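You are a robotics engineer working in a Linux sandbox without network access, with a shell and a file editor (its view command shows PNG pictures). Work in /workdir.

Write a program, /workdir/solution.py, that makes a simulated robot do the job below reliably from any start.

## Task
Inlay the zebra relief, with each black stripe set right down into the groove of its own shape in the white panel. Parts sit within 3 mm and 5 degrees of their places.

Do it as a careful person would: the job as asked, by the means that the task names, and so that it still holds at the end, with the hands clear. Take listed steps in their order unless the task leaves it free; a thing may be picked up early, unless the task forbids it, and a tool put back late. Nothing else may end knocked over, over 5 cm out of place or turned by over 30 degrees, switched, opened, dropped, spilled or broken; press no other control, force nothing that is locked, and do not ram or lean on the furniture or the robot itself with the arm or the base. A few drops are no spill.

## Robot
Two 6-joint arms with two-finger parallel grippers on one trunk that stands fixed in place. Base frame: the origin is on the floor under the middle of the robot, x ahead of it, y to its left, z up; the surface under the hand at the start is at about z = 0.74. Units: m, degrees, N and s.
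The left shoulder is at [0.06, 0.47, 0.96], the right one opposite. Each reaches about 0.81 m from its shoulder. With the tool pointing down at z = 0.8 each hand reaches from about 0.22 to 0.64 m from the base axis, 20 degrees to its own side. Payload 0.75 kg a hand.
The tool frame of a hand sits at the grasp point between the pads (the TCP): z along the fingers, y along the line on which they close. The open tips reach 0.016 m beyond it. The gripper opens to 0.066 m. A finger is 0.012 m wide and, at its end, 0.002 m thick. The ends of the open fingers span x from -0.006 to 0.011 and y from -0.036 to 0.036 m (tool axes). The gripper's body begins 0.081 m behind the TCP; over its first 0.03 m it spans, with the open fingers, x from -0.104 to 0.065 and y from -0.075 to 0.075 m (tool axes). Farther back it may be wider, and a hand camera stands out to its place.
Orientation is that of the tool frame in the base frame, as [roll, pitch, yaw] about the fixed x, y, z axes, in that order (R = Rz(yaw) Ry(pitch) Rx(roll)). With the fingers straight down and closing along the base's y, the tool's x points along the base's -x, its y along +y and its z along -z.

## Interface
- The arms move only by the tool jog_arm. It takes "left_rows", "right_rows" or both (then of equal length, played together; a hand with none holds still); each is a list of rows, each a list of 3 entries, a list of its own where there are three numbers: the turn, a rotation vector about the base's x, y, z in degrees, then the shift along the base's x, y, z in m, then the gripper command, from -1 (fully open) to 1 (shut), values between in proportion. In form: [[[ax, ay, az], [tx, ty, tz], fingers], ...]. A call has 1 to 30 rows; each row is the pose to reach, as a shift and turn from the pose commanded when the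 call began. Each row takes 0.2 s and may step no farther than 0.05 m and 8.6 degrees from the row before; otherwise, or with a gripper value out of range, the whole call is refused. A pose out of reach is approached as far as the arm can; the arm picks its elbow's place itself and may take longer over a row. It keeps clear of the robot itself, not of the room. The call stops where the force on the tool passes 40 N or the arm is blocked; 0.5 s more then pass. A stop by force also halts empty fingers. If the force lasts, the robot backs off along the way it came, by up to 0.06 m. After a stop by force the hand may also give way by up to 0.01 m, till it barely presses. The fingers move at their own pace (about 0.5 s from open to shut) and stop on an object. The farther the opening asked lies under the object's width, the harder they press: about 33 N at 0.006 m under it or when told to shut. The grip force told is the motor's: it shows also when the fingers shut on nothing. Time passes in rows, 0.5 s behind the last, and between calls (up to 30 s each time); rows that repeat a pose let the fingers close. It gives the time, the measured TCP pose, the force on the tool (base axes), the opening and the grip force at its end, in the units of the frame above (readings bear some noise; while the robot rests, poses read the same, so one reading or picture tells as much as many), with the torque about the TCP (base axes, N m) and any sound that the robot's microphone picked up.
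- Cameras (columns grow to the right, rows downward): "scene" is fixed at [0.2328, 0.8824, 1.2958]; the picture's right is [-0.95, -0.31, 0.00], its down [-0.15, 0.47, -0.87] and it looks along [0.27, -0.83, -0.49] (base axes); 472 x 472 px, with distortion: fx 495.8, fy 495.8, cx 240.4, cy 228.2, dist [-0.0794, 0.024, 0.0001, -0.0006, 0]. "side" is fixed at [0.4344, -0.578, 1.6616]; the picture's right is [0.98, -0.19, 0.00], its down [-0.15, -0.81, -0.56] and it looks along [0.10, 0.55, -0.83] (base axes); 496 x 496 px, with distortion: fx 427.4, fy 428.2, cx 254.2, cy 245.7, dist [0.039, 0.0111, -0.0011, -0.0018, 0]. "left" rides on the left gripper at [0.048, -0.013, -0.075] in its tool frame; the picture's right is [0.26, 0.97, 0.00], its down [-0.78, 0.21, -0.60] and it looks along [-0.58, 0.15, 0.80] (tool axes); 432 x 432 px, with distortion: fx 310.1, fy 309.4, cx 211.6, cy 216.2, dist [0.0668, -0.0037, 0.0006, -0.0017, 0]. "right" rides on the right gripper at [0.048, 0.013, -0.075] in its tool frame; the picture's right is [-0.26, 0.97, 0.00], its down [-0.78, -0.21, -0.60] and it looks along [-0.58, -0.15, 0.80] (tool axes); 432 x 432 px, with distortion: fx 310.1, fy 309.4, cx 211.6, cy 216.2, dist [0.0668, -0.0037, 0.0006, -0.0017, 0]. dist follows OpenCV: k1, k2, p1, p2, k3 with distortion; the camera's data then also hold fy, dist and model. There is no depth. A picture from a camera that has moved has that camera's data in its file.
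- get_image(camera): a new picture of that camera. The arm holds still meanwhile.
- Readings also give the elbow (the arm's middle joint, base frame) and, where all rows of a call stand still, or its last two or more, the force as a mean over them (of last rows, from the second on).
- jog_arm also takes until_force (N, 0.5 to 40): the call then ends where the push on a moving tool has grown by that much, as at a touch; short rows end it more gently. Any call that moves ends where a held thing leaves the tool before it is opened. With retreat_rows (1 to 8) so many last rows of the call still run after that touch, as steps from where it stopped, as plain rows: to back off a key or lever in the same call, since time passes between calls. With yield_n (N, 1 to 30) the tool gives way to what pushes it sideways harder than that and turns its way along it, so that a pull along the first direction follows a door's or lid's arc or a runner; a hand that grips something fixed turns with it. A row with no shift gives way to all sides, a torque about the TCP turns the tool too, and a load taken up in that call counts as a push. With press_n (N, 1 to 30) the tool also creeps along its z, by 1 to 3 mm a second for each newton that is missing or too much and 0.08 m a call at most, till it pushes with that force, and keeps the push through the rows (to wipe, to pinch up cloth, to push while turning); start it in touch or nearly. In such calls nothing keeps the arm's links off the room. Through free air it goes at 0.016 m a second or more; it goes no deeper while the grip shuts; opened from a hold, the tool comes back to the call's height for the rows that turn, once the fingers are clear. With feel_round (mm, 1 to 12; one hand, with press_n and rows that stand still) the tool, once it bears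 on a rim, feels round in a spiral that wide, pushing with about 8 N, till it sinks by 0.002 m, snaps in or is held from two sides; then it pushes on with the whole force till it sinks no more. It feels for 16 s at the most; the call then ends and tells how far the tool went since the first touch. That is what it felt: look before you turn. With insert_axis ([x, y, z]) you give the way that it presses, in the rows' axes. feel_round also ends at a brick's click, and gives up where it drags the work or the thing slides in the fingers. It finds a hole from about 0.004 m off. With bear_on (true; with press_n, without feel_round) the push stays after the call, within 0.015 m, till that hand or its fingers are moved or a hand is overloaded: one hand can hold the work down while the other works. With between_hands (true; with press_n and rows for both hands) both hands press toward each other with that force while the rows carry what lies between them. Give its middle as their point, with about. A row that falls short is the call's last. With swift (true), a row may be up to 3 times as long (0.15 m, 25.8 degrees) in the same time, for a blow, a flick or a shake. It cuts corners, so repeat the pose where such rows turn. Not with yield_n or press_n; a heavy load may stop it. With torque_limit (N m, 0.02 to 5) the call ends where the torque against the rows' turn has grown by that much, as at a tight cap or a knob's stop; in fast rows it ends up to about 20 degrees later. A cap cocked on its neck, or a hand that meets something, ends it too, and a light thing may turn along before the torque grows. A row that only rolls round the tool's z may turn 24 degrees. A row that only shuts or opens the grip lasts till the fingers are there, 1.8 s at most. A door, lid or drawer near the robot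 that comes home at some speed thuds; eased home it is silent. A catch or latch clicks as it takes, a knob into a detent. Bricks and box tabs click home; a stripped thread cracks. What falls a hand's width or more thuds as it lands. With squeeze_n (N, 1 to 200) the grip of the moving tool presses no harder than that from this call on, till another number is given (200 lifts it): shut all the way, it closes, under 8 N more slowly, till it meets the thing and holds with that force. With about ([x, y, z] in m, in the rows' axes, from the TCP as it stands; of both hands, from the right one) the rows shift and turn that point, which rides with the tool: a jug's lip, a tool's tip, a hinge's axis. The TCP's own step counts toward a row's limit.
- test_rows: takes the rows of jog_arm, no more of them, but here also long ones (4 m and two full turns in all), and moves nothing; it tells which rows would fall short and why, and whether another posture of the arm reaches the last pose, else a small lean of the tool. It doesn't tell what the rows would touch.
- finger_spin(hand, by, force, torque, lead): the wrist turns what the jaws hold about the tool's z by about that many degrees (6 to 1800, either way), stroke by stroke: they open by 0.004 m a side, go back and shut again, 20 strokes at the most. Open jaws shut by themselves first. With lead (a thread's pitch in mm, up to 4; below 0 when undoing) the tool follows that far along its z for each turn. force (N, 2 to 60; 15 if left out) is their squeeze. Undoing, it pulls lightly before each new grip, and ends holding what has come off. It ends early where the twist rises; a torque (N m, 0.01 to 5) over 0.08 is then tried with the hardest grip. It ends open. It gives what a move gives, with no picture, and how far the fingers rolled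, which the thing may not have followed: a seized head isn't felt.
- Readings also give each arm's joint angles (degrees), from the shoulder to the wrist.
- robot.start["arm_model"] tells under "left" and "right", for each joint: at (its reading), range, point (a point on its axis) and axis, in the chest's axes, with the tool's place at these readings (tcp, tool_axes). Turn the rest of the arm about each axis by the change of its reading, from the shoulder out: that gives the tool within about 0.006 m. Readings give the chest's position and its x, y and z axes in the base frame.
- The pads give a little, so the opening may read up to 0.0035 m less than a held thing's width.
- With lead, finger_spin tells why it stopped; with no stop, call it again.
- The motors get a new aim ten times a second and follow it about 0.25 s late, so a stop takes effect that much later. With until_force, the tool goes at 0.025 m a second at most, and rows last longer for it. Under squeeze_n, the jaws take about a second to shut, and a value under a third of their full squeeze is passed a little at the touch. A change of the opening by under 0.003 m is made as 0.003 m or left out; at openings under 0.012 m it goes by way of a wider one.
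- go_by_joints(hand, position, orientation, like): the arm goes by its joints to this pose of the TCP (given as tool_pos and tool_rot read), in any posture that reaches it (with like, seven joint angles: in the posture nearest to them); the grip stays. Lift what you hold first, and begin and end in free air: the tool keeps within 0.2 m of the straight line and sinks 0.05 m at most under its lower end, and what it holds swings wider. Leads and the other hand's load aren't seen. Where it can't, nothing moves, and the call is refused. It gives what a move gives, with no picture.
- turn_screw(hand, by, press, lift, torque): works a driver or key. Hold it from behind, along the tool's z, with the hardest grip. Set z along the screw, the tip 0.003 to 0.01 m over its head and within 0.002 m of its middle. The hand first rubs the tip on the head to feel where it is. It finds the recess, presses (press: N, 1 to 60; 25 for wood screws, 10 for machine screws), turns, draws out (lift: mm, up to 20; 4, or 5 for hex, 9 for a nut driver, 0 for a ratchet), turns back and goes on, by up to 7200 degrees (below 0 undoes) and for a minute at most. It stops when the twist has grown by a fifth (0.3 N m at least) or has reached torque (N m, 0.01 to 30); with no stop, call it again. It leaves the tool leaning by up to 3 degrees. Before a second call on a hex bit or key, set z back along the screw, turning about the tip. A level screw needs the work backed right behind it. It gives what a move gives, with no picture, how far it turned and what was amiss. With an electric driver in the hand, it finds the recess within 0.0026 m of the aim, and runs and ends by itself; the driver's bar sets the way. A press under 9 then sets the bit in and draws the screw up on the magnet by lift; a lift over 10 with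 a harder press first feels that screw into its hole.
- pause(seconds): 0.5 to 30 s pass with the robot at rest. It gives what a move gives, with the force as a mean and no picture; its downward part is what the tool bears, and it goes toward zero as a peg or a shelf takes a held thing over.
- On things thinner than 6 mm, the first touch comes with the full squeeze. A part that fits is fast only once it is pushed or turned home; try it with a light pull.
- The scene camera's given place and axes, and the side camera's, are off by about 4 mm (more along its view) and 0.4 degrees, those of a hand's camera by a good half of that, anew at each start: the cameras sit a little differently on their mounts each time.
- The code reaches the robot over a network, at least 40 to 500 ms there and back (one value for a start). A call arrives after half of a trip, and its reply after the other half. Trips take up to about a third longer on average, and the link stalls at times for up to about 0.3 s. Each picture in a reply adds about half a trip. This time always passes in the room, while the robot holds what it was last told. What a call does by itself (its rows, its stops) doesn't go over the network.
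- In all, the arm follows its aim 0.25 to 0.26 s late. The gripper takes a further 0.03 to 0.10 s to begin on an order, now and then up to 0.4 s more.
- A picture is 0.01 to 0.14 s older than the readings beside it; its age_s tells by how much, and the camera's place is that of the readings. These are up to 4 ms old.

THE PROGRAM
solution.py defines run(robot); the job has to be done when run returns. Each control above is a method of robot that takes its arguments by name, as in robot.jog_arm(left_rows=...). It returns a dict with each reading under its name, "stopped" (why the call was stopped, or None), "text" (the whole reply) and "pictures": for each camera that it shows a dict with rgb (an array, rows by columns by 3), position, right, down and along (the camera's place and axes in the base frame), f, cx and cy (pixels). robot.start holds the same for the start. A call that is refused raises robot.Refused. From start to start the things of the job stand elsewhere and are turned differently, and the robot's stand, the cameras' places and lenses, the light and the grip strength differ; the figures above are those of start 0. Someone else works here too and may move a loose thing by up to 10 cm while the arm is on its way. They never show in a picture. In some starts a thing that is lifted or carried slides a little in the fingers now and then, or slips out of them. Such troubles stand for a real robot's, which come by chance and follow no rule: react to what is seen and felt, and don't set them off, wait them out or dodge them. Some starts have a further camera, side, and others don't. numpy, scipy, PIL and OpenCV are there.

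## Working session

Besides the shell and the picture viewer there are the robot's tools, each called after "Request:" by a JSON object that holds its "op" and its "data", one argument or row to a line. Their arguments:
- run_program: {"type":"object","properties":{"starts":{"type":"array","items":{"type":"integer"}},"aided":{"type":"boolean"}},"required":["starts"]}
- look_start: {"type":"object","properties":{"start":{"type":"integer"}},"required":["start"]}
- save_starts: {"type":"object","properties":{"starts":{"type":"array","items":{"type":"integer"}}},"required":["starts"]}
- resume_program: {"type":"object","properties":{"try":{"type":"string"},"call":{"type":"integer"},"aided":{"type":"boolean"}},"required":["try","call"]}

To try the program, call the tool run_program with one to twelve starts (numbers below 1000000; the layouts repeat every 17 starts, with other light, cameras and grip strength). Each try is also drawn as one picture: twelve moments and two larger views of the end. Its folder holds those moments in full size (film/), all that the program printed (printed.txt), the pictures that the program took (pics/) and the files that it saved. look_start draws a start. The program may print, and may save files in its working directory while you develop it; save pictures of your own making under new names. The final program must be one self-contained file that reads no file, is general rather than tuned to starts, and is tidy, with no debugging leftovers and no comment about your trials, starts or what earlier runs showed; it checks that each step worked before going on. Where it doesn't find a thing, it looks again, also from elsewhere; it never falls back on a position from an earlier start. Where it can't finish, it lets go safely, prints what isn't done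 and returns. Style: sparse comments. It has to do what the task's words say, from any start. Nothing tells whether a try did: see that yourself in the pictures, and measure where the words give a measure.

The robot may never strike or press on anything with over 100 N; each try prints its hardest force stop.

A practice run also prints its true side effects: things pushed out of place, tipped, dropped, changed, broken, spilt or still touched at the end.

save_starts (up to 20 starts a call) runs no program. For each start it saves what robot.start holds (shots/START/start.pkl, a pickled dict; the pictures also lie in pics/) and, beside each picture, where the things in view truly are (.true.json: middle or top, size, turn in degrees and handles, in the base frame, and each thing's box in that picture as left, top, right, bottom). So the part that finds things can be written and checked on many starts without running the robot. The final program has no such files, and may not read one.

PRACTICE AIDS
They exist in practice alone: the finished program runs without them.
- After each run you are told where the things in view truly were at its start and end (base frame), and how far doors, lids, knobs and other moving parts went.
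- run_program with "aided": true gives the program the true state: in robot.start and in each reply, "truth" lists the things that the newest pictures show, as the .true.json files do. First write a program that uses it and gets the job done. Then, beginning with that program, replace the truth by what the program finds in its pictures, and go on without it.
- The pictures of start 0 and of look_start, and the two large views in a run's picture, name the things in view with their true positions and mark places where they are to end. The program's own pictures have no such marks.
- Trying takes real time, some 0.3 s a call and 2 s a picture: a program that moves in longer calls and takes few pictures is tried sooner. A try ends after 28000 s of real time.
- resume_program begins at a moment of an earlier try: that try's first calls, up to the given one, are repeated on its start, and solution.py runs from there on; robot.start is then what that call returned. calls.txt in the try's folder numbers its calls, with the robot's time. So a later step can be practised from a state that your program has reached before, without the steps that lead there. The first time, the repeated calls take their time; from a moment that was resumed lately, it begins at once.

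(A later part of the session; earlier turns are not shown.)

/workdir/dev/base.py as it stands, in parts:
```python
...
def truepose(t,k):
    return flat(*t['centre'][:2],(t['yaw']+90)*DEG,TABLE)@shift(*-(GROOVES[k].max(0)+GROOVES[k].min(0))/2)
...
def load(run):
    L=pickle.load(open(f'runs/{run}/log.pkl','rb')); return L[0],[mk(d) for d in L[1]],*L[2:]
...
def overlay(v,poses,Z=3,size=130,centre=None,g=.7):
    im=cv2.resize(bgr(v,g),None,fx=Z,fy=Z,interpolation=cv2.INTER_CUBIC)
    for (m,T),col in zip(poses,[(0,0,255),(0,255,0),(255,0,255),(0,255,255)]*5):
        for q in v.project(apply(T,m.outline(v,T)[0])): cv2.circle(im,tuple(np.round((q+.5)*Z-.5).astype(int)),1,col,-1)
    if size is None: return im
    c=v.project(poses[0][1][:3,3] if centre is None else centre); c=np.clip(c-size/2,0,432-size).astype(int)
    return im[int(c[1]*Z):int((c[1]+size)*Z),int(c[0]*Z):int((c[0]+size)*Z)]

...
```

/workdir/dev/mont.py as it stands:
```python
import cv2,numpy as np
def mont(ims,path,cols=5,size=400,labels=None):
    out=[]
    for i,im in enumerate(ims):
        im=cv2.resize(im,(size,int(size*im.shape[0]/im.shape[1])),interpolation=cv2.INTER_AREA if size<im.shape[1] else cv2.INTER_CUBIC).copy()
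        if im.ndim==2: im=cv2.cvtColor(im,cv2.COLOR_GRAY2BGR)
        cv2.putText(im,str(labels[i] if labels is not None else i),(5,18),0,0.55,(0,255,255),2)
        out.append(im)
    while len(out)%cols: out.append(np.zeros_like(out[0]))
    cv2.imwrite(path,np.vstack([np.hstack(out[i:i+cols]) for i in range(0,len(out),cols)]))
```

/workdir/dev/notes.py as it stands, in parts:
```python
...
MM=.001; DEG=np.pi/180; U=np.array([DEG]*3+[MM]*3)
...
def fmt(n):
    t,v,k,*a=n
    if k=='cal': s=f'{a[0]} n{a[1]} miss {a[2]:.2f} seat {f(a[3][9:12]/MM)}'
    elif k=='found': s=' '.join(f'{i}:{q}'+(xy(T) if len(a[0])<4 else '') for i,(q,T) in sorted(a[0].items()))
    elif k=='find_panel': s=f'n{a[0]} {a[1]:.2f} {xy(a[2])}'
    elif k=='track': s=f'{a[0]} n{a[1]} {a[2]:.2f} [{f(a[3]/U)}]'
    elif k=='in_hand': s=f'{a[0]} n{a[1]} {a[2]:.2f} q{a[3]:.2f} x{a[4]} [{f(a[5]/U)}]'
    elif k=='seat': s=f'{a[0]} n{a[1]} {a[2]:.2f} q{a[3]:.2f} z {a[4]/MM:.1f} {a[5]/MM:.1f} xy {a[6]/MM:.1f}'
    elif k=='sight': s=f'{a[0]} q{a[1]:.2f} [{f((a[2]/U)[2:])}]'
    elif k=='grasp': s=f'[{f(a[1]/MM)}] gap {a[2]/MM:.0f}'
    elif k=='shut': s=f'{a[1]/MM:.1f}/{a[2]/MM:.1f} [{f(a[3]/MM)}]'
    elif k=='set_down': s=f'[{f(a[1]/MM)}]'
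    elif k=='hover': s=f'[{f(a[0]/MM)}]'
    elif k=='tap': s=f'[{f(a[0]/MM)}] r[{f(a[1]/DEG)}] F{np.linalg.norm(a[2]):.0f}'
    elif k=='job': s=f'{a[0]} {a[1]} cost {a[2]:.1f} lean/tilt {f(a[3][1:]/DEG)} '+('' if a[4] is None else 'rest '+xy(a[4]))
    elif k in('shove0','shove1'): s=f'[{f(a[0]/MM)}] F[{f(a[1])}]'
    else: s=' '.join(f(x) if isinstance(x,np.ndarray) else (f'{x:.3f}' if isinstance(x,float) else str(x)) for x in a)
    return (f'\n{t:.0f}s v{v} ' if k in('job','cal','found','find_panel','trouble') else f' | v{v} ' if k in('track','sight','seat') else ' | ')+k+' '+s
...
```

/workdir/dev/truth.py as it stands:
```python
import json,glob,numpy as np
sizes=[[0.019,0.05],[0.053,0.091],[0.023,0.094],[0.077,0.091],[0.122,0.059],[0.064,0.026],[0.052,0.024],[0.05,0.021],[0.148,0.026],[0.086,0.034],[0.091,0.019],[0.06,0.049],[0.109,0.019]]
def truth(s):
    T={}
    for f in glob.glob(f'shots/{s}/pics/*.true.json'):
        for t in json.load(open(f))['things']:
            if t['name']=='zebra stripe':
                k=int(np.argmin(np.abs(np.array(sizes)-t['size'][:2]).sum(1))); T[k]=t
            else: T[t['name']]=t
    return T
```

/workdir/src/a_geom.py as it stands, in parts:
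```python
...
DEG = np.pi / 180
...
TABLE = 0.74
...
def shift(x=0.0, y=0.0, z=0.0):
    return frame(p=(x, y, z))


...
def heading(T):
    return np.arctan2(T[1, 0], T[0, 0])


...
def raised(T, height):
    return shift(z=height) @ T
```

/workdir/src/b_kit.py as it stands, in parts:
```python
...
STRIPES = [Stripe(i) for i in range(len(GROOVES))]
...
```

Request:
{"op": "run_program", "data": {
  "starts": [101,103,104,105,106,107,108,109],
  "aided": true
}}

```text
start 101: the program ran to its end; ended at 1070 s after 570 calls; force stops 0; side effects: none; picture: runs/015_start101/film.png
truly, at the start (base frame, m): zebra stripe middle [0.651, 0.27, 0.749], turned -5.0 degrees; zebra stripe middle [0.491, 0.279, 0.749], turned 17.0 degrees; zebra stripe middle [0.647, -0.254, 0.749], turned 14.0 degrees; zebra stripe middle [0.677, 0.413, 0.749], turned -42.0 degrees; zebra stripe middle [0.357, -0.236, 0.749], turned -131.0 degrees; zebra stripe middle [0.51, -0.166, 0.749], turned 121.0 degrees; zebra stripe middle [0.596, -0.369, 0.749], turned 141.0 degrees; zebra stripe middle [0.439, 0.275, 0.749], turned 78.0 degrees; zebra stripe middle [0.369, 0.339, 0.749], turned 70.0 degrees; zebra stripe middle [0.558, 0.402, 0.749], turned 65.0 degrees; zebra stripe middle [0.376, -0.064, 0.749], turned -66.0 degrees; zebra stripe middle [0.67, -0.164, 0.749], turned 0.0 degrees; zebra stripe middle [0.455, -0.288, 0.749], turned 94.0 degrees; grooved panel middle [0.542, 0.055, 0.751], turned -90.0 degrees; zebra leaflet middle [0.784, 0.095, 0.873], turned -89.0 degrees
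truly, at the end (base frame, m): zebra stripe middle [0.595, 0.179, 0.766], turned -87.0 degrees; zebra stripe middle [0.575, 0.16, 0.766], turned -87.0 degrees; zebra stripe middle [0.577, 0.107, 0.766], turned -87.0 degrees; zebra stripe middle [0.582, 0.045, 0.766], turned -87.0 degrees; zebra stripe middle [0.602, -0.014, 0.766], turned -87.0 degrees; zebra stripe middle [0.623, -0.023, 0.766], turned -87.0 degrees; zebra stripe middle [0.556, -0.052, 0.766], turned -87.0 degrees; zebra stripe middle [0.504, 0.156, 0.766], turned -87.0 degrees; zebra stripe middle [0.515, -0.005, 0.766], turned -87.0 degrees; zebra stripe middle [0.475, 0.137, 0.766], turned -87.0 degrees; zebra stripe middle [0.475, 0.025, 0.766], turned -87.0 degrees; zebra stripe middle [0.463, -0.053, 0.766], turned -87.0 degrees; zebra stripe middle [0.441, 0.086, 0.766], turned -87.0 degrees; flower heart middle [0.362, -0.505, 0.747], turned -90.0 degrees; small petal ring middle [0.432, -0.5, 0.744], turned -90.0 degrees; flower heart middle [0.362, -0.585, 0.747], turned -90.0 degrees
Trying again: stripe 9 doesn't sit in its groove.
Trying again: stripe 10 doesn't sit in its groove.
Not inlaid: []

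start 103: the program ran to its end; ended at 1443 s after 833 calls; force stops 0; side effects: none; picture: runs/015_start103/film.png
truly, at the start (base frame, m): zebra stripe middle [0.487, 0.313, 0.749], turned 107.0 degrees; zebra stripe middle [0.386, 0.347, 0.749], turned 17.0 degrees; zebra stripe middle [0.468, -0.214, 0.749], turned -3.0 degrees; zebra stripe middle [0.465, 0.438, 0.749], turned -37.0 degrees; zebra stripe middle [0.272, -0.106, 0.749], turned 99.0 degrees; zebra stripe middle [0.423, -0.284, 0.749], turned 89.0 degrees; zebra stripe middle [0.559, -0.36, 0.749], turned 160.0 degrees; zebra stripe middle [0.259, 0.305, 0.749], turned 97.0 degrees; zebra stripe middle [0.281, 0.45, 0.749], turned 99.0 degrees; zebra stripe middle [0.347, 0.466, 0.749], turned 84.0 degrees; zebra stripe middle [0.385, -0.114, 0.749], turned -79.0 degrees; zebra stripe middle [0.521, -0.103, 0.749], turned -51.0 degrees; zebra stripe middle [0.34, -0.247, 0.749], turned 63.0 degrees; grooved panel middle [0.442, 0.105, 0.751], turned -90.0 degrees; zebra leaflet middle [0.689, 0.151, 0.873], turned -87.0 degrees
truly, at the end (base frame, m): zebra stripe middle [0.511, 0.228, 0.766], turned -91.0 degrees; zebra stripe middle [0.491, 0.209, 0.766], turned -90.0 degrees; zebra stripe middle [0.489, 0.156, 0.766], turned -90.0 degrees; zebra stripe middle [0.489, 0.095, 0.766], turned -90.0 degrees; zebra stripe middle [0.507, 0.035, 0.766], turned -91.0 degrees; zebra stripe middle [0.528, 0.023, 0.766], turned -90.0 degrees; zebra stripe middle [0.46, -0.001, 0.766], turned -90.0 degrees; zebra stripe middle [0.418, 0.209, 0.766], turned -91.0 degrees; zebra stripe middle [0.421, 0.048, 0.766], turned -90.0 degrees; zebra stripe middle [0.388, 0.193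, 0.766], turned -90.0 degrees; zebra stripe middle [0.382, 0.08, 0.766], turned -90.0 degrees; zebra stripe middle [0.366, 0.004, 0.766], turned -90.0 degrees; zebra stripe middle [0.352, 0.143, 0.766], turned -90.0 degrees; flower heart middle [0.262, -0.455, 0.747], turned -90.0 degrees; small petal ring middle [0.332, -0.45, 0.744], turned -90.0 degrees; flower heart middle [0.262, -0.535, 0.747], turned -90.0 degrees
Trying again: stripe 0 doesn't sit in its groove.
Trying again: stripe 1 isn't where it was.
Trying again: stripe 0 isn't where it was.
Trying again: stripe 0 isn't where it was.
Trying again: stripe 0 isn't where it was.
Trying again: the fingers didn't get hold of stripe 0.
Trying again: stripe 6 doesn't sit in its groove.
Trying again: stripe 5 doesn't sit in its groove.
Trying again: the fingers didn't get hold of stripe 5.
Trying again: stripe 11 doesn't sit in its groove.
Not inlaid: []

start 104: the program ran to its end; ended at 981 s after 507 calls; force stops 0; side effects: none; picture: runs/015_start104/film.png
truly, at the start (base frame, m): zebra stripe middle [0.643, 0.275, 0.749], turned -25.0 degrees; zebra stripe middle [0.496, 0.299, 0.749], turned -4.0 degrees; zebra stripe middle [0.572, -0.237, 0.749], turned -3.0 degrees; zebra stripe middle [0.604, 0.379, 0.749], turned -13.0 degrees; zebra stripe middle [0.348, -0.218, 0.749], turned 103.0 degrees; zebra stripe middle [0.498, -0.256, 0.749], turned 72.0 degrees; zebra stripe middle [0.648, -0.291, 0.749], turned -97.0 degrees; zebra stripe middle [0.384, 0.238, 0.749], turned 95.0 degrees; zebra stripe middle [0.349, 0.368, 0.749], turned 93.0 degrees; zebra stripe middle [0.459, 0.428, 0.749], turned -77.0 degrees; zebra stripe middle [0.468, -0.17, 0.749], turned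 159.0 degrees; zebra stripe middle [0.639, -0.175, 0.749], turned 29.0 degrees; zebra stripe middle [0.44, -0.373, 0.749], turned -86.0 degrees; grooved panel middle [0.542, 0.055, 0.751], turned -90.0 degrees
truly, at the end (base frame, m): zebra stripe middle [0.6, 0.178, 0.766], turned -87.0 degrees; zebra stripe middle [0.579, 0.158, 0.766], turned -88.0 degrees; zebra stripe middle [0.58, 0.106, 0.766], turned -88.0 degrees; zebra stripe middle [0.583, 0.044, 0.766], turned -88.0 degrees; zebra stripe middle [0.602, -0.016, 0.766], turned -88.0 degrees; zebra stripe middle [0.623, -0.026, 0.766], turned -88.0 degrees; zebra stripe middle [0.555, -0.053, 0.766], turned -88.0 degrees; zebra stripe middle [0.508, 0.157, 0.766], turned -88.0 degrees; zebra stripe middle [0.516, -0.006, 0.766], turned -89.0 degrees; zebra stripe middle [0.479, 0.138, 0.766], turned -89.0 degrees; zebra stripe middle [0.476, 0.027, 0.766], turned -88.0 degrees; zebra stripe middle [0.463, -0.051, 0.766], turned -88.0 degrees; zebra stripe middle [0.443, 0.088, 0.766], turned -88.0 degrees; flower heart middle [0.362, -0.505, 0.747], turned -90.0 degrees; small petal ring middle [0.432, -0.5, 0.744], turned -90.0 degrees; flower heart middle [0.362, -0.585, 0.747], turned -90.0 degrees
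Not inlaid: []

start 105: the simulator could not run this start; take another

start 106: the program ran to its end; ended at 702 s after 346 calls; force stops 0; side effects: zb stripe9 is still touched; picture: runs/015_start106/film.png
truly, at the start (base frame, m): zebra stripe middle [0.478, 0.367, 0.749], turned 19.0 degrees; zebra stripe middle [0.397, 0.339, 0.749], turned 23.0 degrees; zebra stripe middle [0.449, -0.197, 0.749], turned -3.0 degrees; zebra stripe middle [0.578, 0.397, 0.749], turned 7.0 degrees; zebra stripe middle [0.261, -0.052, 0.749], turned -97.0 degrees; zebra stripe middle [0.461, -0.297, 0.749], turned 84.0 degrees; zebra stripe middle [0.532, -0.194, 0.749], turned -108.0 degrees; zebra stripe middle [0.329, 0.371, 0.749], turned 100.0 degrees; zebra stripe middle [0.214, 0.372, 0.749], turned -72.0 degrees; zebra stripe middle [0.296, 0.459, 0.749], turned -87.0 degrees; zebra stripe middle [0.389, -0.148, 0.749], turned -93.0 degrees; zebra stripe middle [0.532, -0.11, 0.749], turned 48.0 degrees; zebra stripe middle [0.326, -0.221, 0.749], turned 109.0 degrees; grooved panel middle [0.442, 0.105, 0.751], turned -90.0 degrees
truly, at the end (base frame, m): zebra stripe middle [0.511, 0.229, 0.766], turned -91.0 degrees; zebra stripe middle [0.489, 0.21, 0.766], turned -90.0 degrees; zebra stripe middle [0.488, 0.157, 0.766], turned -90.0 degrees; zebra stripe middle [0.49, 0.095, 0.766], turned -90.0 degrees; zebra stripe middle [0.507, 0.034, 0.766], turned -90.0 degrees; zebra stripe middle [0.527, 0.024, 0.766], turned -89.0 degrees; zebra stripe middle [0.459, -0.001, 0.766], turned -90.0 degrees; zebra stripe middle [0.417, 0.211, 0.766], turned -89.0 degrees; zebra stripe middle [0.333, 0.288, 0.801], turned 113.0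 degrees; zebra stripe middle [0.296, 0.459, 0.749], turned -87.0 degrees; zebra stripe middle [0.389, -0.148, 0.749], turned -93.0 degrees; zebra stripe middle [0.532, -0.11, 0.749], turned 48.0 degrees; zebra stripe middle [0.326, -0.221, 0.749], turned 109.0 degrees; small petal ring middle [0.332, -0.45, 0.744], turned -90.0 degrees; flower heart middle [0.262, -0.455, 0.747], turned -90.0 degrees; wide petal ring middle [0.417, -0.445, 0.744], turned -90.0 degrees
Traceback (most recent call last):
  File "solution.py", line 1377, in run
    bench.work()
    ~~~~~~~~~~^^
  File "solution.py", line 1364, in work
    self.inlay_group(group)
    ~~~~~~~~~~~~~~~~^^^^^^^
  File "solution.py", line 1354, in inlay_group
    self.do(job)
    ~~~~~~~^^^^^
  File "solution.py", line 1285, in do
    self.attempt(job.arm, job.index, self.perform, job)
    ~~~~~~~~~~~~^^^^^^^^^^^^^^^^^^^^^^^^^^^^^^^^^^^^^^^
  File "solution.py", line 1252, in attempt
    return step(*arguments)
  File "solution.py", line 1243, in perform
    return self.set_down(job.arm, job.index, job.rest)
           ~~~~~~~~~~~~~^^^^^^^^^^^^^^^^^^^^^^^^^^^^^^
  File "solution.py", line 1179, in set_down
    arm.travel(raised(tool, 18 * MM))
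    ~~~~~~~~~~^^^^^^^^^^^^^^^^^^^^^^^
  File "solution.py", line 755, in travel
    self.follow([*rise, *self.within_reach(across[:-1]), b, *fall])
    ~~~~~~~~~~~^^^^^^^^^^^^^^^^^^^^^^^^^^^^^^^^^^^^^^^^^^^^^^^^^^^^
  File "solution.py", line 718, in follow
    self.send(aims + aims[-1:], touching)
    ~~~~~~~~~^^^^^^^^^^^^^^^^^^^^^^^^^^^^
  File "solution.py", line 695, in send
    reply = self.robot.jog_arm(**{self.side + "_rows": rows})
Refused: row 1 steps farther than a row can; nothing moved
Not inlaid: [8, 9, 10, 11, 12]

start 107: the program ran to its end; ended at 1057 s after 584 calls; force stops 0; side effects: none; picture: runs/015_start107/film.png
truly, at the start (base frame, m): zebra stripe middle [0.613, 0.261, 0.749], turned 9.0 degrees; zebra stripe middle [0.486, 0.297, 0.749], turned 17.0 degrees; zebra stripe middle [0.548, -0.221, 0.749], turned -10.0 degrees; zebra stripe middle [0.542, 0.425, 0.749], turned -133.0 degrees; zebra stripe middle [0.361, -0.24, 0.749], turned -125.0 degrees; zebra stripe middle [0.445, -0.387, 0.749], turned -134.0 degrees; zebra stripe middle [0.629, -0.318, 0.749], turned 72.0 degrees; zebra stripe middle [0.442, 0.299, 0.749], turned 77.0 degrees; zebra stripe middle [0.347, 0.33, 0.749], turned -50.0 degrees; zebra stripe middle [0.445, 0.401, 0.749], turned 85.0 degrees; zebra stripe middle [0.366, -0.09, 0.749], turned -96.0 degrees; zebra stripe middle [0.644, -0.199, 0.749], turned -132.0 degrees; zebra stripe middle [0.462, -0.244, 0.749], turned 92.0 degrees; grooved panel middle [0.542, 0.055, 0.751], turned -90.0 degrees
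truly, at the end (base frame, m): zebra stripe middle [0.598, 0.18, 0.766], turned -86.0 degrees; zebra stripe middle [0.579, 0.16, 0.766], turned -86.0 degrees; zebra stripe middle [0.58, 0.107, 0.766], turned -86.0 degrees; zebra stripe middle [0.585, 0.045, 0.766], turned -87.0 degrees; zebra stripe middle [0.607, -0.014, 0.766], turned -87.0 degrees; zebra stripe middle [0.627, -0.023, 0.766], turned -87.0 degrees; zebra stripe middle [0.56, -0.052, 0.766], turned -87.0 degrees; zebra stripe middle [0.506, 0.156, 0.766], turned -87.0 degrees; zebra stripe middle [0.52, -0.006, 0.766], turned -87.0 degrees; zebra stripe middle [0.477, 0.137, 0.766], turned -87.0 degrees; zebra stripe middle [0.478, 0.024, 0.766], turned -87.0 degrees; zebra stripe middle [0.468, -0.053, 0.766], turned -87.0 degrees; zebra stripe middle [0.444, 0.086, 0.766], turned -87.0 degrees; flower heart middle [0.362, -0.505, 0.747], turned -90.0 degrees; small petal ring middle [0.432, -0.5, 0.744], turned -90.0 degrees; flower heart middle [0.362, -0.585, 0.747], turned -90.0 degrees
Not inlaid: []

start 108: the program ran to its end; ended at 976 s after 545 calls; force stops 0; side effects: none; picture: runs/015_start108/film.png
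truly, at the start (base frame, m): zebra stripe middle [0.6, 0.266, 0.749], turned 147.0 degrees; zebra stripe middle [0.52, 0.346, 0.749], turned -2.0 degrees; zebra stripe middle [0.611, -0.244, 0.749], turned -168.0 degrees; zebra stripe middle [0.661, 0.365, 0.749], turned 79.0 degrees; zebra stripe middle [0.372, -0.2, 0.749], turned 1.0 degrees; zebra stripe middle [0.527, -0.262, 0.749], turned 87.0 degrees; zebra stripe middle [0.697, -0.392, 0.749], turned -39.0 degrees; zebra stripe middle [0.394, 0.256, 0.749], turned 90.0 degrees; zebra stripe middle [0.335, 0.389, 0.749], turned 106.0 degrees; zebra stripe middle [0.423, 0.398, 0.749], turned 103.0 degrees; zebra stripe middle [0.367, -0.049, 0.749], turned -90.0 degrees; zebra stripe middle [0.635, -0.144, 0.749], turned -18.0 degrees; zebra stripe middle [0.339, -0.346, 0.749], turned -80.0 degrees; grooved panel middle [0.542, 0.055, 0.751], turned -90.0 degrees
truly, at the end (base frame, m): zebra stripe middle [0.596, 0.181, 0.766], turned -89.0 degrees; zebra stripe middle [0.576, 0.161, 0.766], turned -88.0 degrees; zebra stripe middle [0.577, 0.109, 0.766], turned -88.0 degrees; zebra stripe middle [0.58, 0.047, 0.766], turned -87.0 degrees; zebra stripe middle [0.601, -0.013, 0.766], turned -88.0 degrees; zebra stripe middle [0.621, -0.023, 0.766], turned -88.0 degrees; zebra stripe middle [0.555, -0.049, 0.766], turned -88.0 degrees; zebra stripe middle [0.504, 0.158, 0.766], turned -88.0 degrees; zebra stripe middle [0.515, -0.004, 0.766], turned -88.0 degrees; zebra stripe middle [0.475, 0.14, 0.766], turned -88.0 degrees; zebra stripe middle [0.474, 0.027, 0.766], turned -88.0 degrees; zebra stripe middle [0.462, -0.05, 0.766], turned -88.0 degrees; zebra stripe middle [0.441, 0.09, 0.766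], turned -87.0 degrees; flower heart middle [0.362, -0.505, 0.747], turned -90.0 degrees; small petal ring middle [0.432, -0.5, 0.744], turned -90.0 degrees; flower heart middle [0.362, -0.585, 0.747], turned -90.0 degrees
Not inlaid: []

start 109: the simulator could not run this start; take another
```

```bash
cd /workdir && ls runs | grep 015 && cat > dev/an1.py <<'E'
from base import *
# per inlay: feel, taps, seat
for run in sys.argv[1:]:
    N=pickle.load(open(f'runs/{run}/log.pkl','rb'))[2]; o=''
    for t,v,k,*a in N:
        if k=='job': o+=f'  {a[0]}{a[1][0]}'+('R' if a[4] is not None else ':')
        if k=='feel': o+=f'f{a[0][2]/MM:.1f}'
        if k=='tap': o+=f'/{a[0][2]/MM:.1f}'
        if k=='trouble': o+='!'
        if k=='STOP': o+='S'
    print(run[4:],o)
E
python dev/an1.py $(ls runs | grep 015 | while read r; do [ -f runs/$r/log.pkl ] && echo $r; done); python dev/notes.py 015_start106 660 1000 hover,track | cut -c1-700
```

```text
015_start101
015_start103
015_start104
015_start105
015_start106
015_start107
015_start108
015_start109
start101   10lR  1l:f-0.0/0.4  0l:f-0.4/0.0  3l:f-0.1/0.3  4r:f-0.3/-0.4  2rR  2l:f0.5/1.4  7l:f-0.2/0.4  6r:f-0.9/3.6/-0.4  8l:f0.6/2.7/2.0/1.0  5r:f-0.2/-0.3  9l:f-1.1/1.1!  10l:f-0.9/0.8!  10l:f0.2/2.1/2.2/1.7  9l:f-0.5/0.5  12r:f-0.1/3.1/-0.4  11r:f-0.3/4.6/2.0/4.8f-0.2/5.1/4.7/4.6f-0.3/4.7/3.8/0.2
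start103   0l:f0.1/5.0/4.6/4.6f0.1/5.1/4.3/4.5f0.1/4.1/4.5/4.4!  1l:!  0l:!  1l:f0.2/0.5  0l:!  0l:!  3l:f0.3/0.4  0l:!  0l:f-2.4/2.0/2.2/1.9f-1.6/2.1/2.3/2.2f-2.5/0.1  2rR  2l:f0.2/0.0  4r:f0.8/3.8/3.4/4.4f0.2/2.4/3.7/1.0  7l:f0.3/0.3  8l:f0.5/4.6/0.1  6r:f2.2/1.4!  6l:f1.3/0.1  5rR  5l:f0.5/5.6/4.9/5.2f0.8/5.3/5.1/4.6f0.8/5.4/4.8/5.2!  5l:!  5l:f-1.7/2.1/2.6/2.8f-2.4/3.0/2.7/2.1f-2.2/2.8/2.4/2.5  9l:f-0.2/0.4  11r:f0.1/-0.1!  11r:f1.2/0.6  10r:f-0.3/0.3  12rR  12l:f0.4/0.2
start104   7lR  1l:f-0.2/4.3/0.1  3l:f-0.1/5.2/4.8/0.0  4r:f0.6/3.8/1.9/2.3f1.6/-0.5  0l:f-0.0/0.9  2rR  2l:f0.3/-0.2  7l:f-0.1/-0.2  8l:f0.3/0.7  5r:f0.4/4.7/0.6  6rR  6r:f-0.1/0.3  10r:f-0.3/4.0/3.8/3.4f-0.2/4.6/0.5  9l:f0.0/0.5  12r:f-0.0/0.3  11r:f0.8/0.8
start106   0l:f-0.1/3.8/0.3  1l:f-0.1/-0.4  3l:f0.5/1.0  2rR  2l:f-0.9/-0.6  4l:f0.1/0.3  7l:f-0.3/-0.2  6r:f-0.2/4.8/-0.0  5rR  5l:f0.0/4.1/4.3/4.0f-0.5/3.6/4.0/3.0f-1.0/3.9/2.1/1.9  8lRS
start107   10lR  1l:f0.1/5.3/4.5/3.5f-0.0/4.7/1.2  0l:f0.1/4.6/0.5  3l:f1.0/1.8  4r:f0.2/0.4  2rR  2l:f0.5/0.1  7l:f-0.2/0.6  8l:f-0.0/4.9/4.9/4.1f0.4/5.9/5.4/0.6  6rR  6r:f0.8/0.8  5r:f3.0/5.4/0.5  10l:f0.8/0.9  9l:f0.4/5.1/5.0/1.3  12r:f0.5/5.0/4.9/2.6f0.8/0.2  11r:f0.4/6.0/6.0/6.0f0.3/4.7/4.7/-0.4
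start108   10lR  1l:f-0.6/4.4/0.8  0l:f-0.1/0.3  4r:f0.1/5.6/4.5/0.6  3lR  3l:f-1.3/0.1  2rR  2l:f2.4/1.3  7l:f-0.0/-0.1  8l:f0.2/4.9/1.7  6rR  6r:f-0.3/-0.2  5r:f1.0/6.1/6.3/1.6  10l:f0.4/0.5  9l:f0.1/0.1  12r:f0.8/3.1/3.1/2.9f0.7/1.0  11r:f0.8/6.7/2.4/2.3f2.1/4.8/0.4
 | tap [0.2 -0.7 1.9] r[0.1 -0.3 0.4] F9 | v70 seat 5 n99 0.93 q0.86 z 0.1 -0.2 xy 0.6
675s v70 job 8 left cost 13.3 lean/tilt 24.0 8.0 rest (0.286,0.337,0.740,120) | v71 sight 8 q0.66 [0.3 -0.6 -0.1 0.0] | grasp [-0.3 -1.3 0.9] gap 50 | shut 15.0/14.5 [0.5 -1.8 0.5] | STOP None ["left hand out of reach, approached as far as the arm can: row 29 (row 29: the arm can't take that pose from this posture; short by 0.006 m and 8.0 degrees)"]
```

```bash
cd /workdir && python - <<'E'
import pickle
P,V,N,M=pickle.load(open('runs/015_start103/log.pkl','rb'))
print(V[26]['truth'][:2])
E
python dev/notes.py 015_start103 80 560 hover,tap,grasp | cut -c1-640
```

```text
[{'name': 'zebra stripe', 'centre': [0.513, 0.23, 0.792], 'size': [0.019, 0.05, 0.018], 'yaw': -98.0, 'tilt': 0, 'foot_top_z': [0.783, 0.801]}, {'name': 'zebra stripe', 'centre': [0.386, 0.347, 0.749], 'size': [0.053, 0.091, 0.018], 'yaw': 17.0, 'tilt': 0, 'foot_top_z': [0.74, 0.758]}]
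 | v25 sight 0 q0.78 [-0.6 -0.5 0.5 0.0] | shut 14.0/13.0 [-2.0 0.9 -0.9] | v26 track 0 n315 1.00 [-0.0 0.0 0.1 0.2 0.0 -0.0] | feel 0.0 0.0 0.0 0.014 | in_hand 0 n27 0.69 q0.56 x5 [0.4 0.2 -0.4 0.6 -1.1 0.0] | v27 track 0 n286 1.00 [-0.0 0.0 -0.0 0.2 -0.2 -0.2] | v28 track 0 n310 1.00 [-0.0 0.0 -0.1 0.4 -0.3 -0.1] | feel 0.0 -0.0 0.0 0.014 | in_hand 0 n30 0.79 q0.64 x5 [0.2 0.1 -0.8 -0.1 0.3 -0.1] | v29 track 0 n289 1.00 [-0.0 0.0 -0.0 0.1 0.2 -0.1] | v30 track 0 n306 1.00 [-0.0 0.0 -0.0 0.1 -0.2 0.1] | feel 0.0 -0.0 0.0 0.014 | in_hand 0 n27 0.71 q0.60 x5 [0.0 -0.1 -0.7 -0.0 0.2 -0.1] | v31 track 0 n290 1.00 [-0.0 0.0 -0.0 0.2 0.0
193s v33 trouble 0 stripe 0 doesn't sit in its groove
193s v33 job 1 left cost 0.2 lean/tilt 0.0 0.0  | v34 sight 1 q0.00 [0.0 0.0 0.0 0.0]
195s v34 trouble 1 stripe 1 isn't where it was
209s v37 found 1:0.86(0.336,0.362,0.740,113)
209s v37 job 0 left cost 0.2 lean/tilt 6.0 0.0  | v38 sight 0 q0.43 [5.0 -2.8 -1.5 0.4]
217s v38 trouble 0 stripe 0 isn't where it was
226s v41 found 0:0.62(0.514,0.226,0.759,5)
226s v41 job 1 left cost 1.3 lean/tilt 0.0 0.0  | v42 sight 1 q0.82 [0.1 -0.4 -0.2 0.4] | shut 12.3/12.7 [1.0 0.5 -0.2] | v43 track 1 n132 0.99 [-0.0 -0.1 0.0 -0.1 -0.1 0.2] | feel 0.0 -0.0 0.0 0.012 | in_hand 1 n82 0.96 q0.80 x1 [1.1 -0.5 0.1 0.0 0.1 -0.1] | v44 track 1 n101 0.99 [-0.0 -0.0 -0.0 -0.1 0.3 -0.0] | v46 track 1 n1041 1.00 [-0.0 -0.0 0.0 -0.0 -0.1 -0.0] | v46 seat 1 n133 0.94 q0.88 z 0.4 -0.2 xy 0.5
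261s v46 job 0 left cost 1.4 lean/tilt -6.0 0.0  | v47 sight 0 q0.47 [-0.3 0.3 1.2 0.2]
266s v47 trouble 0 stripe 0 isn't where it was
277s v50 found 0:0.57(0.515,0.227,0.759,-1)
277s v50 job 0 left cost 1.3 lean/tilt 0.0 0.0  | v51 sight 0 q0.42 [4.4 -0.8 -2.3 0.0]
285s v51 trouble 0 stripe 0 isn't where it was
294s v54 found 0:0.56(0.514,0.227,0.759,5)
294s v54 job 3 left cost 1.7 lean/tilt -6.0 0.0  | v55 sight 3 q0.73 [-0.3 0.6 -0.3 -0.1] | shut 13.6/13.8 [-1.4 -1.3 -0.4] | v56 track 3 n316 1.00 [0.0 0.0 -0.0 0.1 -0.1 -0.1] | feel 0.0 -0.0 0.0 0.014 | in_hand 3 n77 1.00 q0.88 x1 [-0.6 -0.1 0.1 0.1 -0.0 0.0] | v57 track 3 n265 1.00 [-0.0 0.1 0.0 -0.3 0.0 0.2] | v59 track 3 n1051 0.99 [-0.0 0.1 -0.0 0.2 -0.0 0.1] | v59 seat 3 n163 0.96 q0.88 z 0.0 -0.1 xy 0.8
332s v59 job 0 left cost 2.4 lean/tilt 6.0 0.0  | v60 sight 0 q0.64 [5.3 1.0 -2.0 0.4] | shut 13.3/10.0 [1.5 1.8 0.1]
340s v60 trouble 0 the fingers didn't get hold of stripe 0
351s v63 found 0:0.89(0.517,0.227,0.759,13)
351s v63 job 0 left cost 1.5 lean/tilt 6.0 0.0  | v64 sight 0 q0.89 [-0.6 0.7 1.9 0.0] | shut 14.3/13.0 [1.6 -1.3 -1.9] | v65 track 0 n87 1.00 [-0.0 0.0 0.0 0.0 -0.9 0.0] | feel 0.0 -0.0 -0.0 0.014 | in_hand 0 n32 0.71 q0.56 x5 [-0.0 0.3 -1.5 0.6 0.2 0.1] | v66 track 0 n90 1.00 [0.0 0.0 -0.0 -0.2 -0.0 0.1] | v67 track 0 n80 1.00 [-0.0 0.0 -0.0 0.2 0.1 0.2] | feel 0.0 -0.0 -0.0 0.014 | in_hand 0 n32 0.71 q0.61 x5 [0.1 0.3 -0.6 -0.2 0.2 0.0] | v68 track 0 n76 0.99 [-0.1 0.0 0.0 -0.1 0.1 -0.2] | v69 track 0 n85 1.00 [-0.0 0.1 0.0 0.1 0.0 0.0] | feel 0.0 -0.0 -0.0 0.014 | in_hand 0 n33 0.73 q0.60 x5 [-0.1 -0.1 -0.5 -0.1 0.0 0.1] | v70 t
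430s v72 job 2 right cost 5.2 lean/tilt 6.0 0.0 rest (0.273,0.054,0.740,90) | v73 sight 2 q0.86 [0.2 0.2 -0.2 0.1] | shut 12.6/12.3 [1.0 2.2 2.5] | set_down [-0.5 -0.8 -0.0]
457s v73 job 2 left cost 0.6 lean/tilt -6.0 0.0  | v74 sight 2 q0.73 [-0.8 0.1 0.3 0.2] | shut 13.3/13.1 [-0.9 -0.4 -0.2] | v75 track 2 n277 0.99 [0.1 -0.0 -0.0 -0.2 -0.1 0.3] | feel 0.0 -0.0 0.0 0.013 | in_hand 2 n76 0.95 q0.80 x1 [-0.1 0.5 -0.5 -0.3 0.2 0.5] | v76 track 2 n183 0.95 [0.1 -0.1 0.1 0.2 -0.2 0.5] | v78 track 2 n888 0.98 [0.0 0.1 -0.1 -0.1 0.1 -0.0] | v78 seat 2 n130 0.98 q0.89 z 0.2 0.1 xy 0.8
515s v78 job 4 right cost 9.5 lean/tilt 36.0 0.0  | v79 sight 4 q0.84 [0.2 0.2 0.8 -0.1] | shut 12.6/12.3 [1.3 0.6 -0.6] | v80 track 4 n146 0.99 [-0.0 0.0 -0.0 -0.1 -0.2 0.0] | feel 0.0 0.0 0.0 0.013 | in_hand 4 n35 1.00 q0.78 x5 [1.7 -0.1 -2.6 -1.1 -1.1 -0.2] | v81 track 4 n162 1.00 [-0.0 -0.0 0.0 -0.3 0.1 0.2]
```

```bash
cd /workdir && sed -i "s/    elif k=='set_down'/    elif k=='feel': s=f'[{f(a[0]\/MM)}]'\n    elif k=='set_down'/" dev/notes.py && cat >> dev/base.py <<'E'

SIZES=np.array([[0.019,0.05],[0.053,0.091],[0.023,0.094],[0.077,0.091],[0.122,0.059],[0.064,0.026],[0.052,0.024],[0.05,0.021],[0.148,0.026],[0.086,0.034],[0.091,0.019],[0.06,0.049],[0.109,0.019]])
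def vtruth(v):
    T={}
    for t in v.truth or []:
        if t['name']=='zebra stripe': T[int(np.argmin(np.abs(SIZES-t['size'][:2]).sum(1)))]=t
        else: T[t['name']]=t
    return T
def tpose(t,k): return raised(truepose(t,k)@shift(*STRIPES[k].centre),t['centre'][2]-.009-TABLE)
E
cat > dev/ih5.py <<'E'
from base import *
run=sys.argv[1]; P,V,N,M=load(run); ims=[]; want=[int(a) for a in sys.argv[2:]]
for t,v,k,*a in N:
    if v in want and k in('in_hand','sight'):
        w=V[v-1]; tr=vtruth(w).get(a[0]); pose=a[-1]
        print(v,k,a[0],tr and (tr['centre'],tr['yaw']+90,tr['tilt']),pose[:3,3].round(4)*1000,heading(pose)/DEG)
        ims.append(overlay(w,[(STRIPES[a[0]],pose)],2,220,g=.6))
mont(ims,'view/t.png',4,400,[str(w) for w in want])
E
python dev/ih5.py 015_start103 25 27 29 38 47 60 64 66
```

```text
25 sight 0 ([0.487, 0.313, 0.749], 197.0, 0) [490.5 312.  740. ] -163.44860848097673
27 in_hand 0 ([0.513, 0.23, 0.792], -8.0, 0) [518.9 227.1 783. ] -0.41882168139974174
29 in_hand 0 ([0.51, 0.229, 0.793], -7.0, 1) [516.5 226.6 783.2] -1.0193460720708705
38 sight 0 ([0.509, 0.226, 0.769], 4.0, 36) [513.  224.3 759.3] 5.544205613676512
47 sight 0 ([0.509, 0.226, 0.769], 4.0, 36) [513.9 227.7 759.2] 4.541463461324953
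60 sight 0 ([0.509, 0.226, 0.769], 4.0, 36) [514.7 224.8 759.5] 10.421997457392784
64 sight 0 ([0.51, 0.228, 0.771], 13.0, 0) [517.5 229.2 759.3] 12.799534383876349
66 in_hand 0 ([0.514, 0.224, 0.798], -4.0, 1) [522.1 223.  786.3] -2.185602437976463
```

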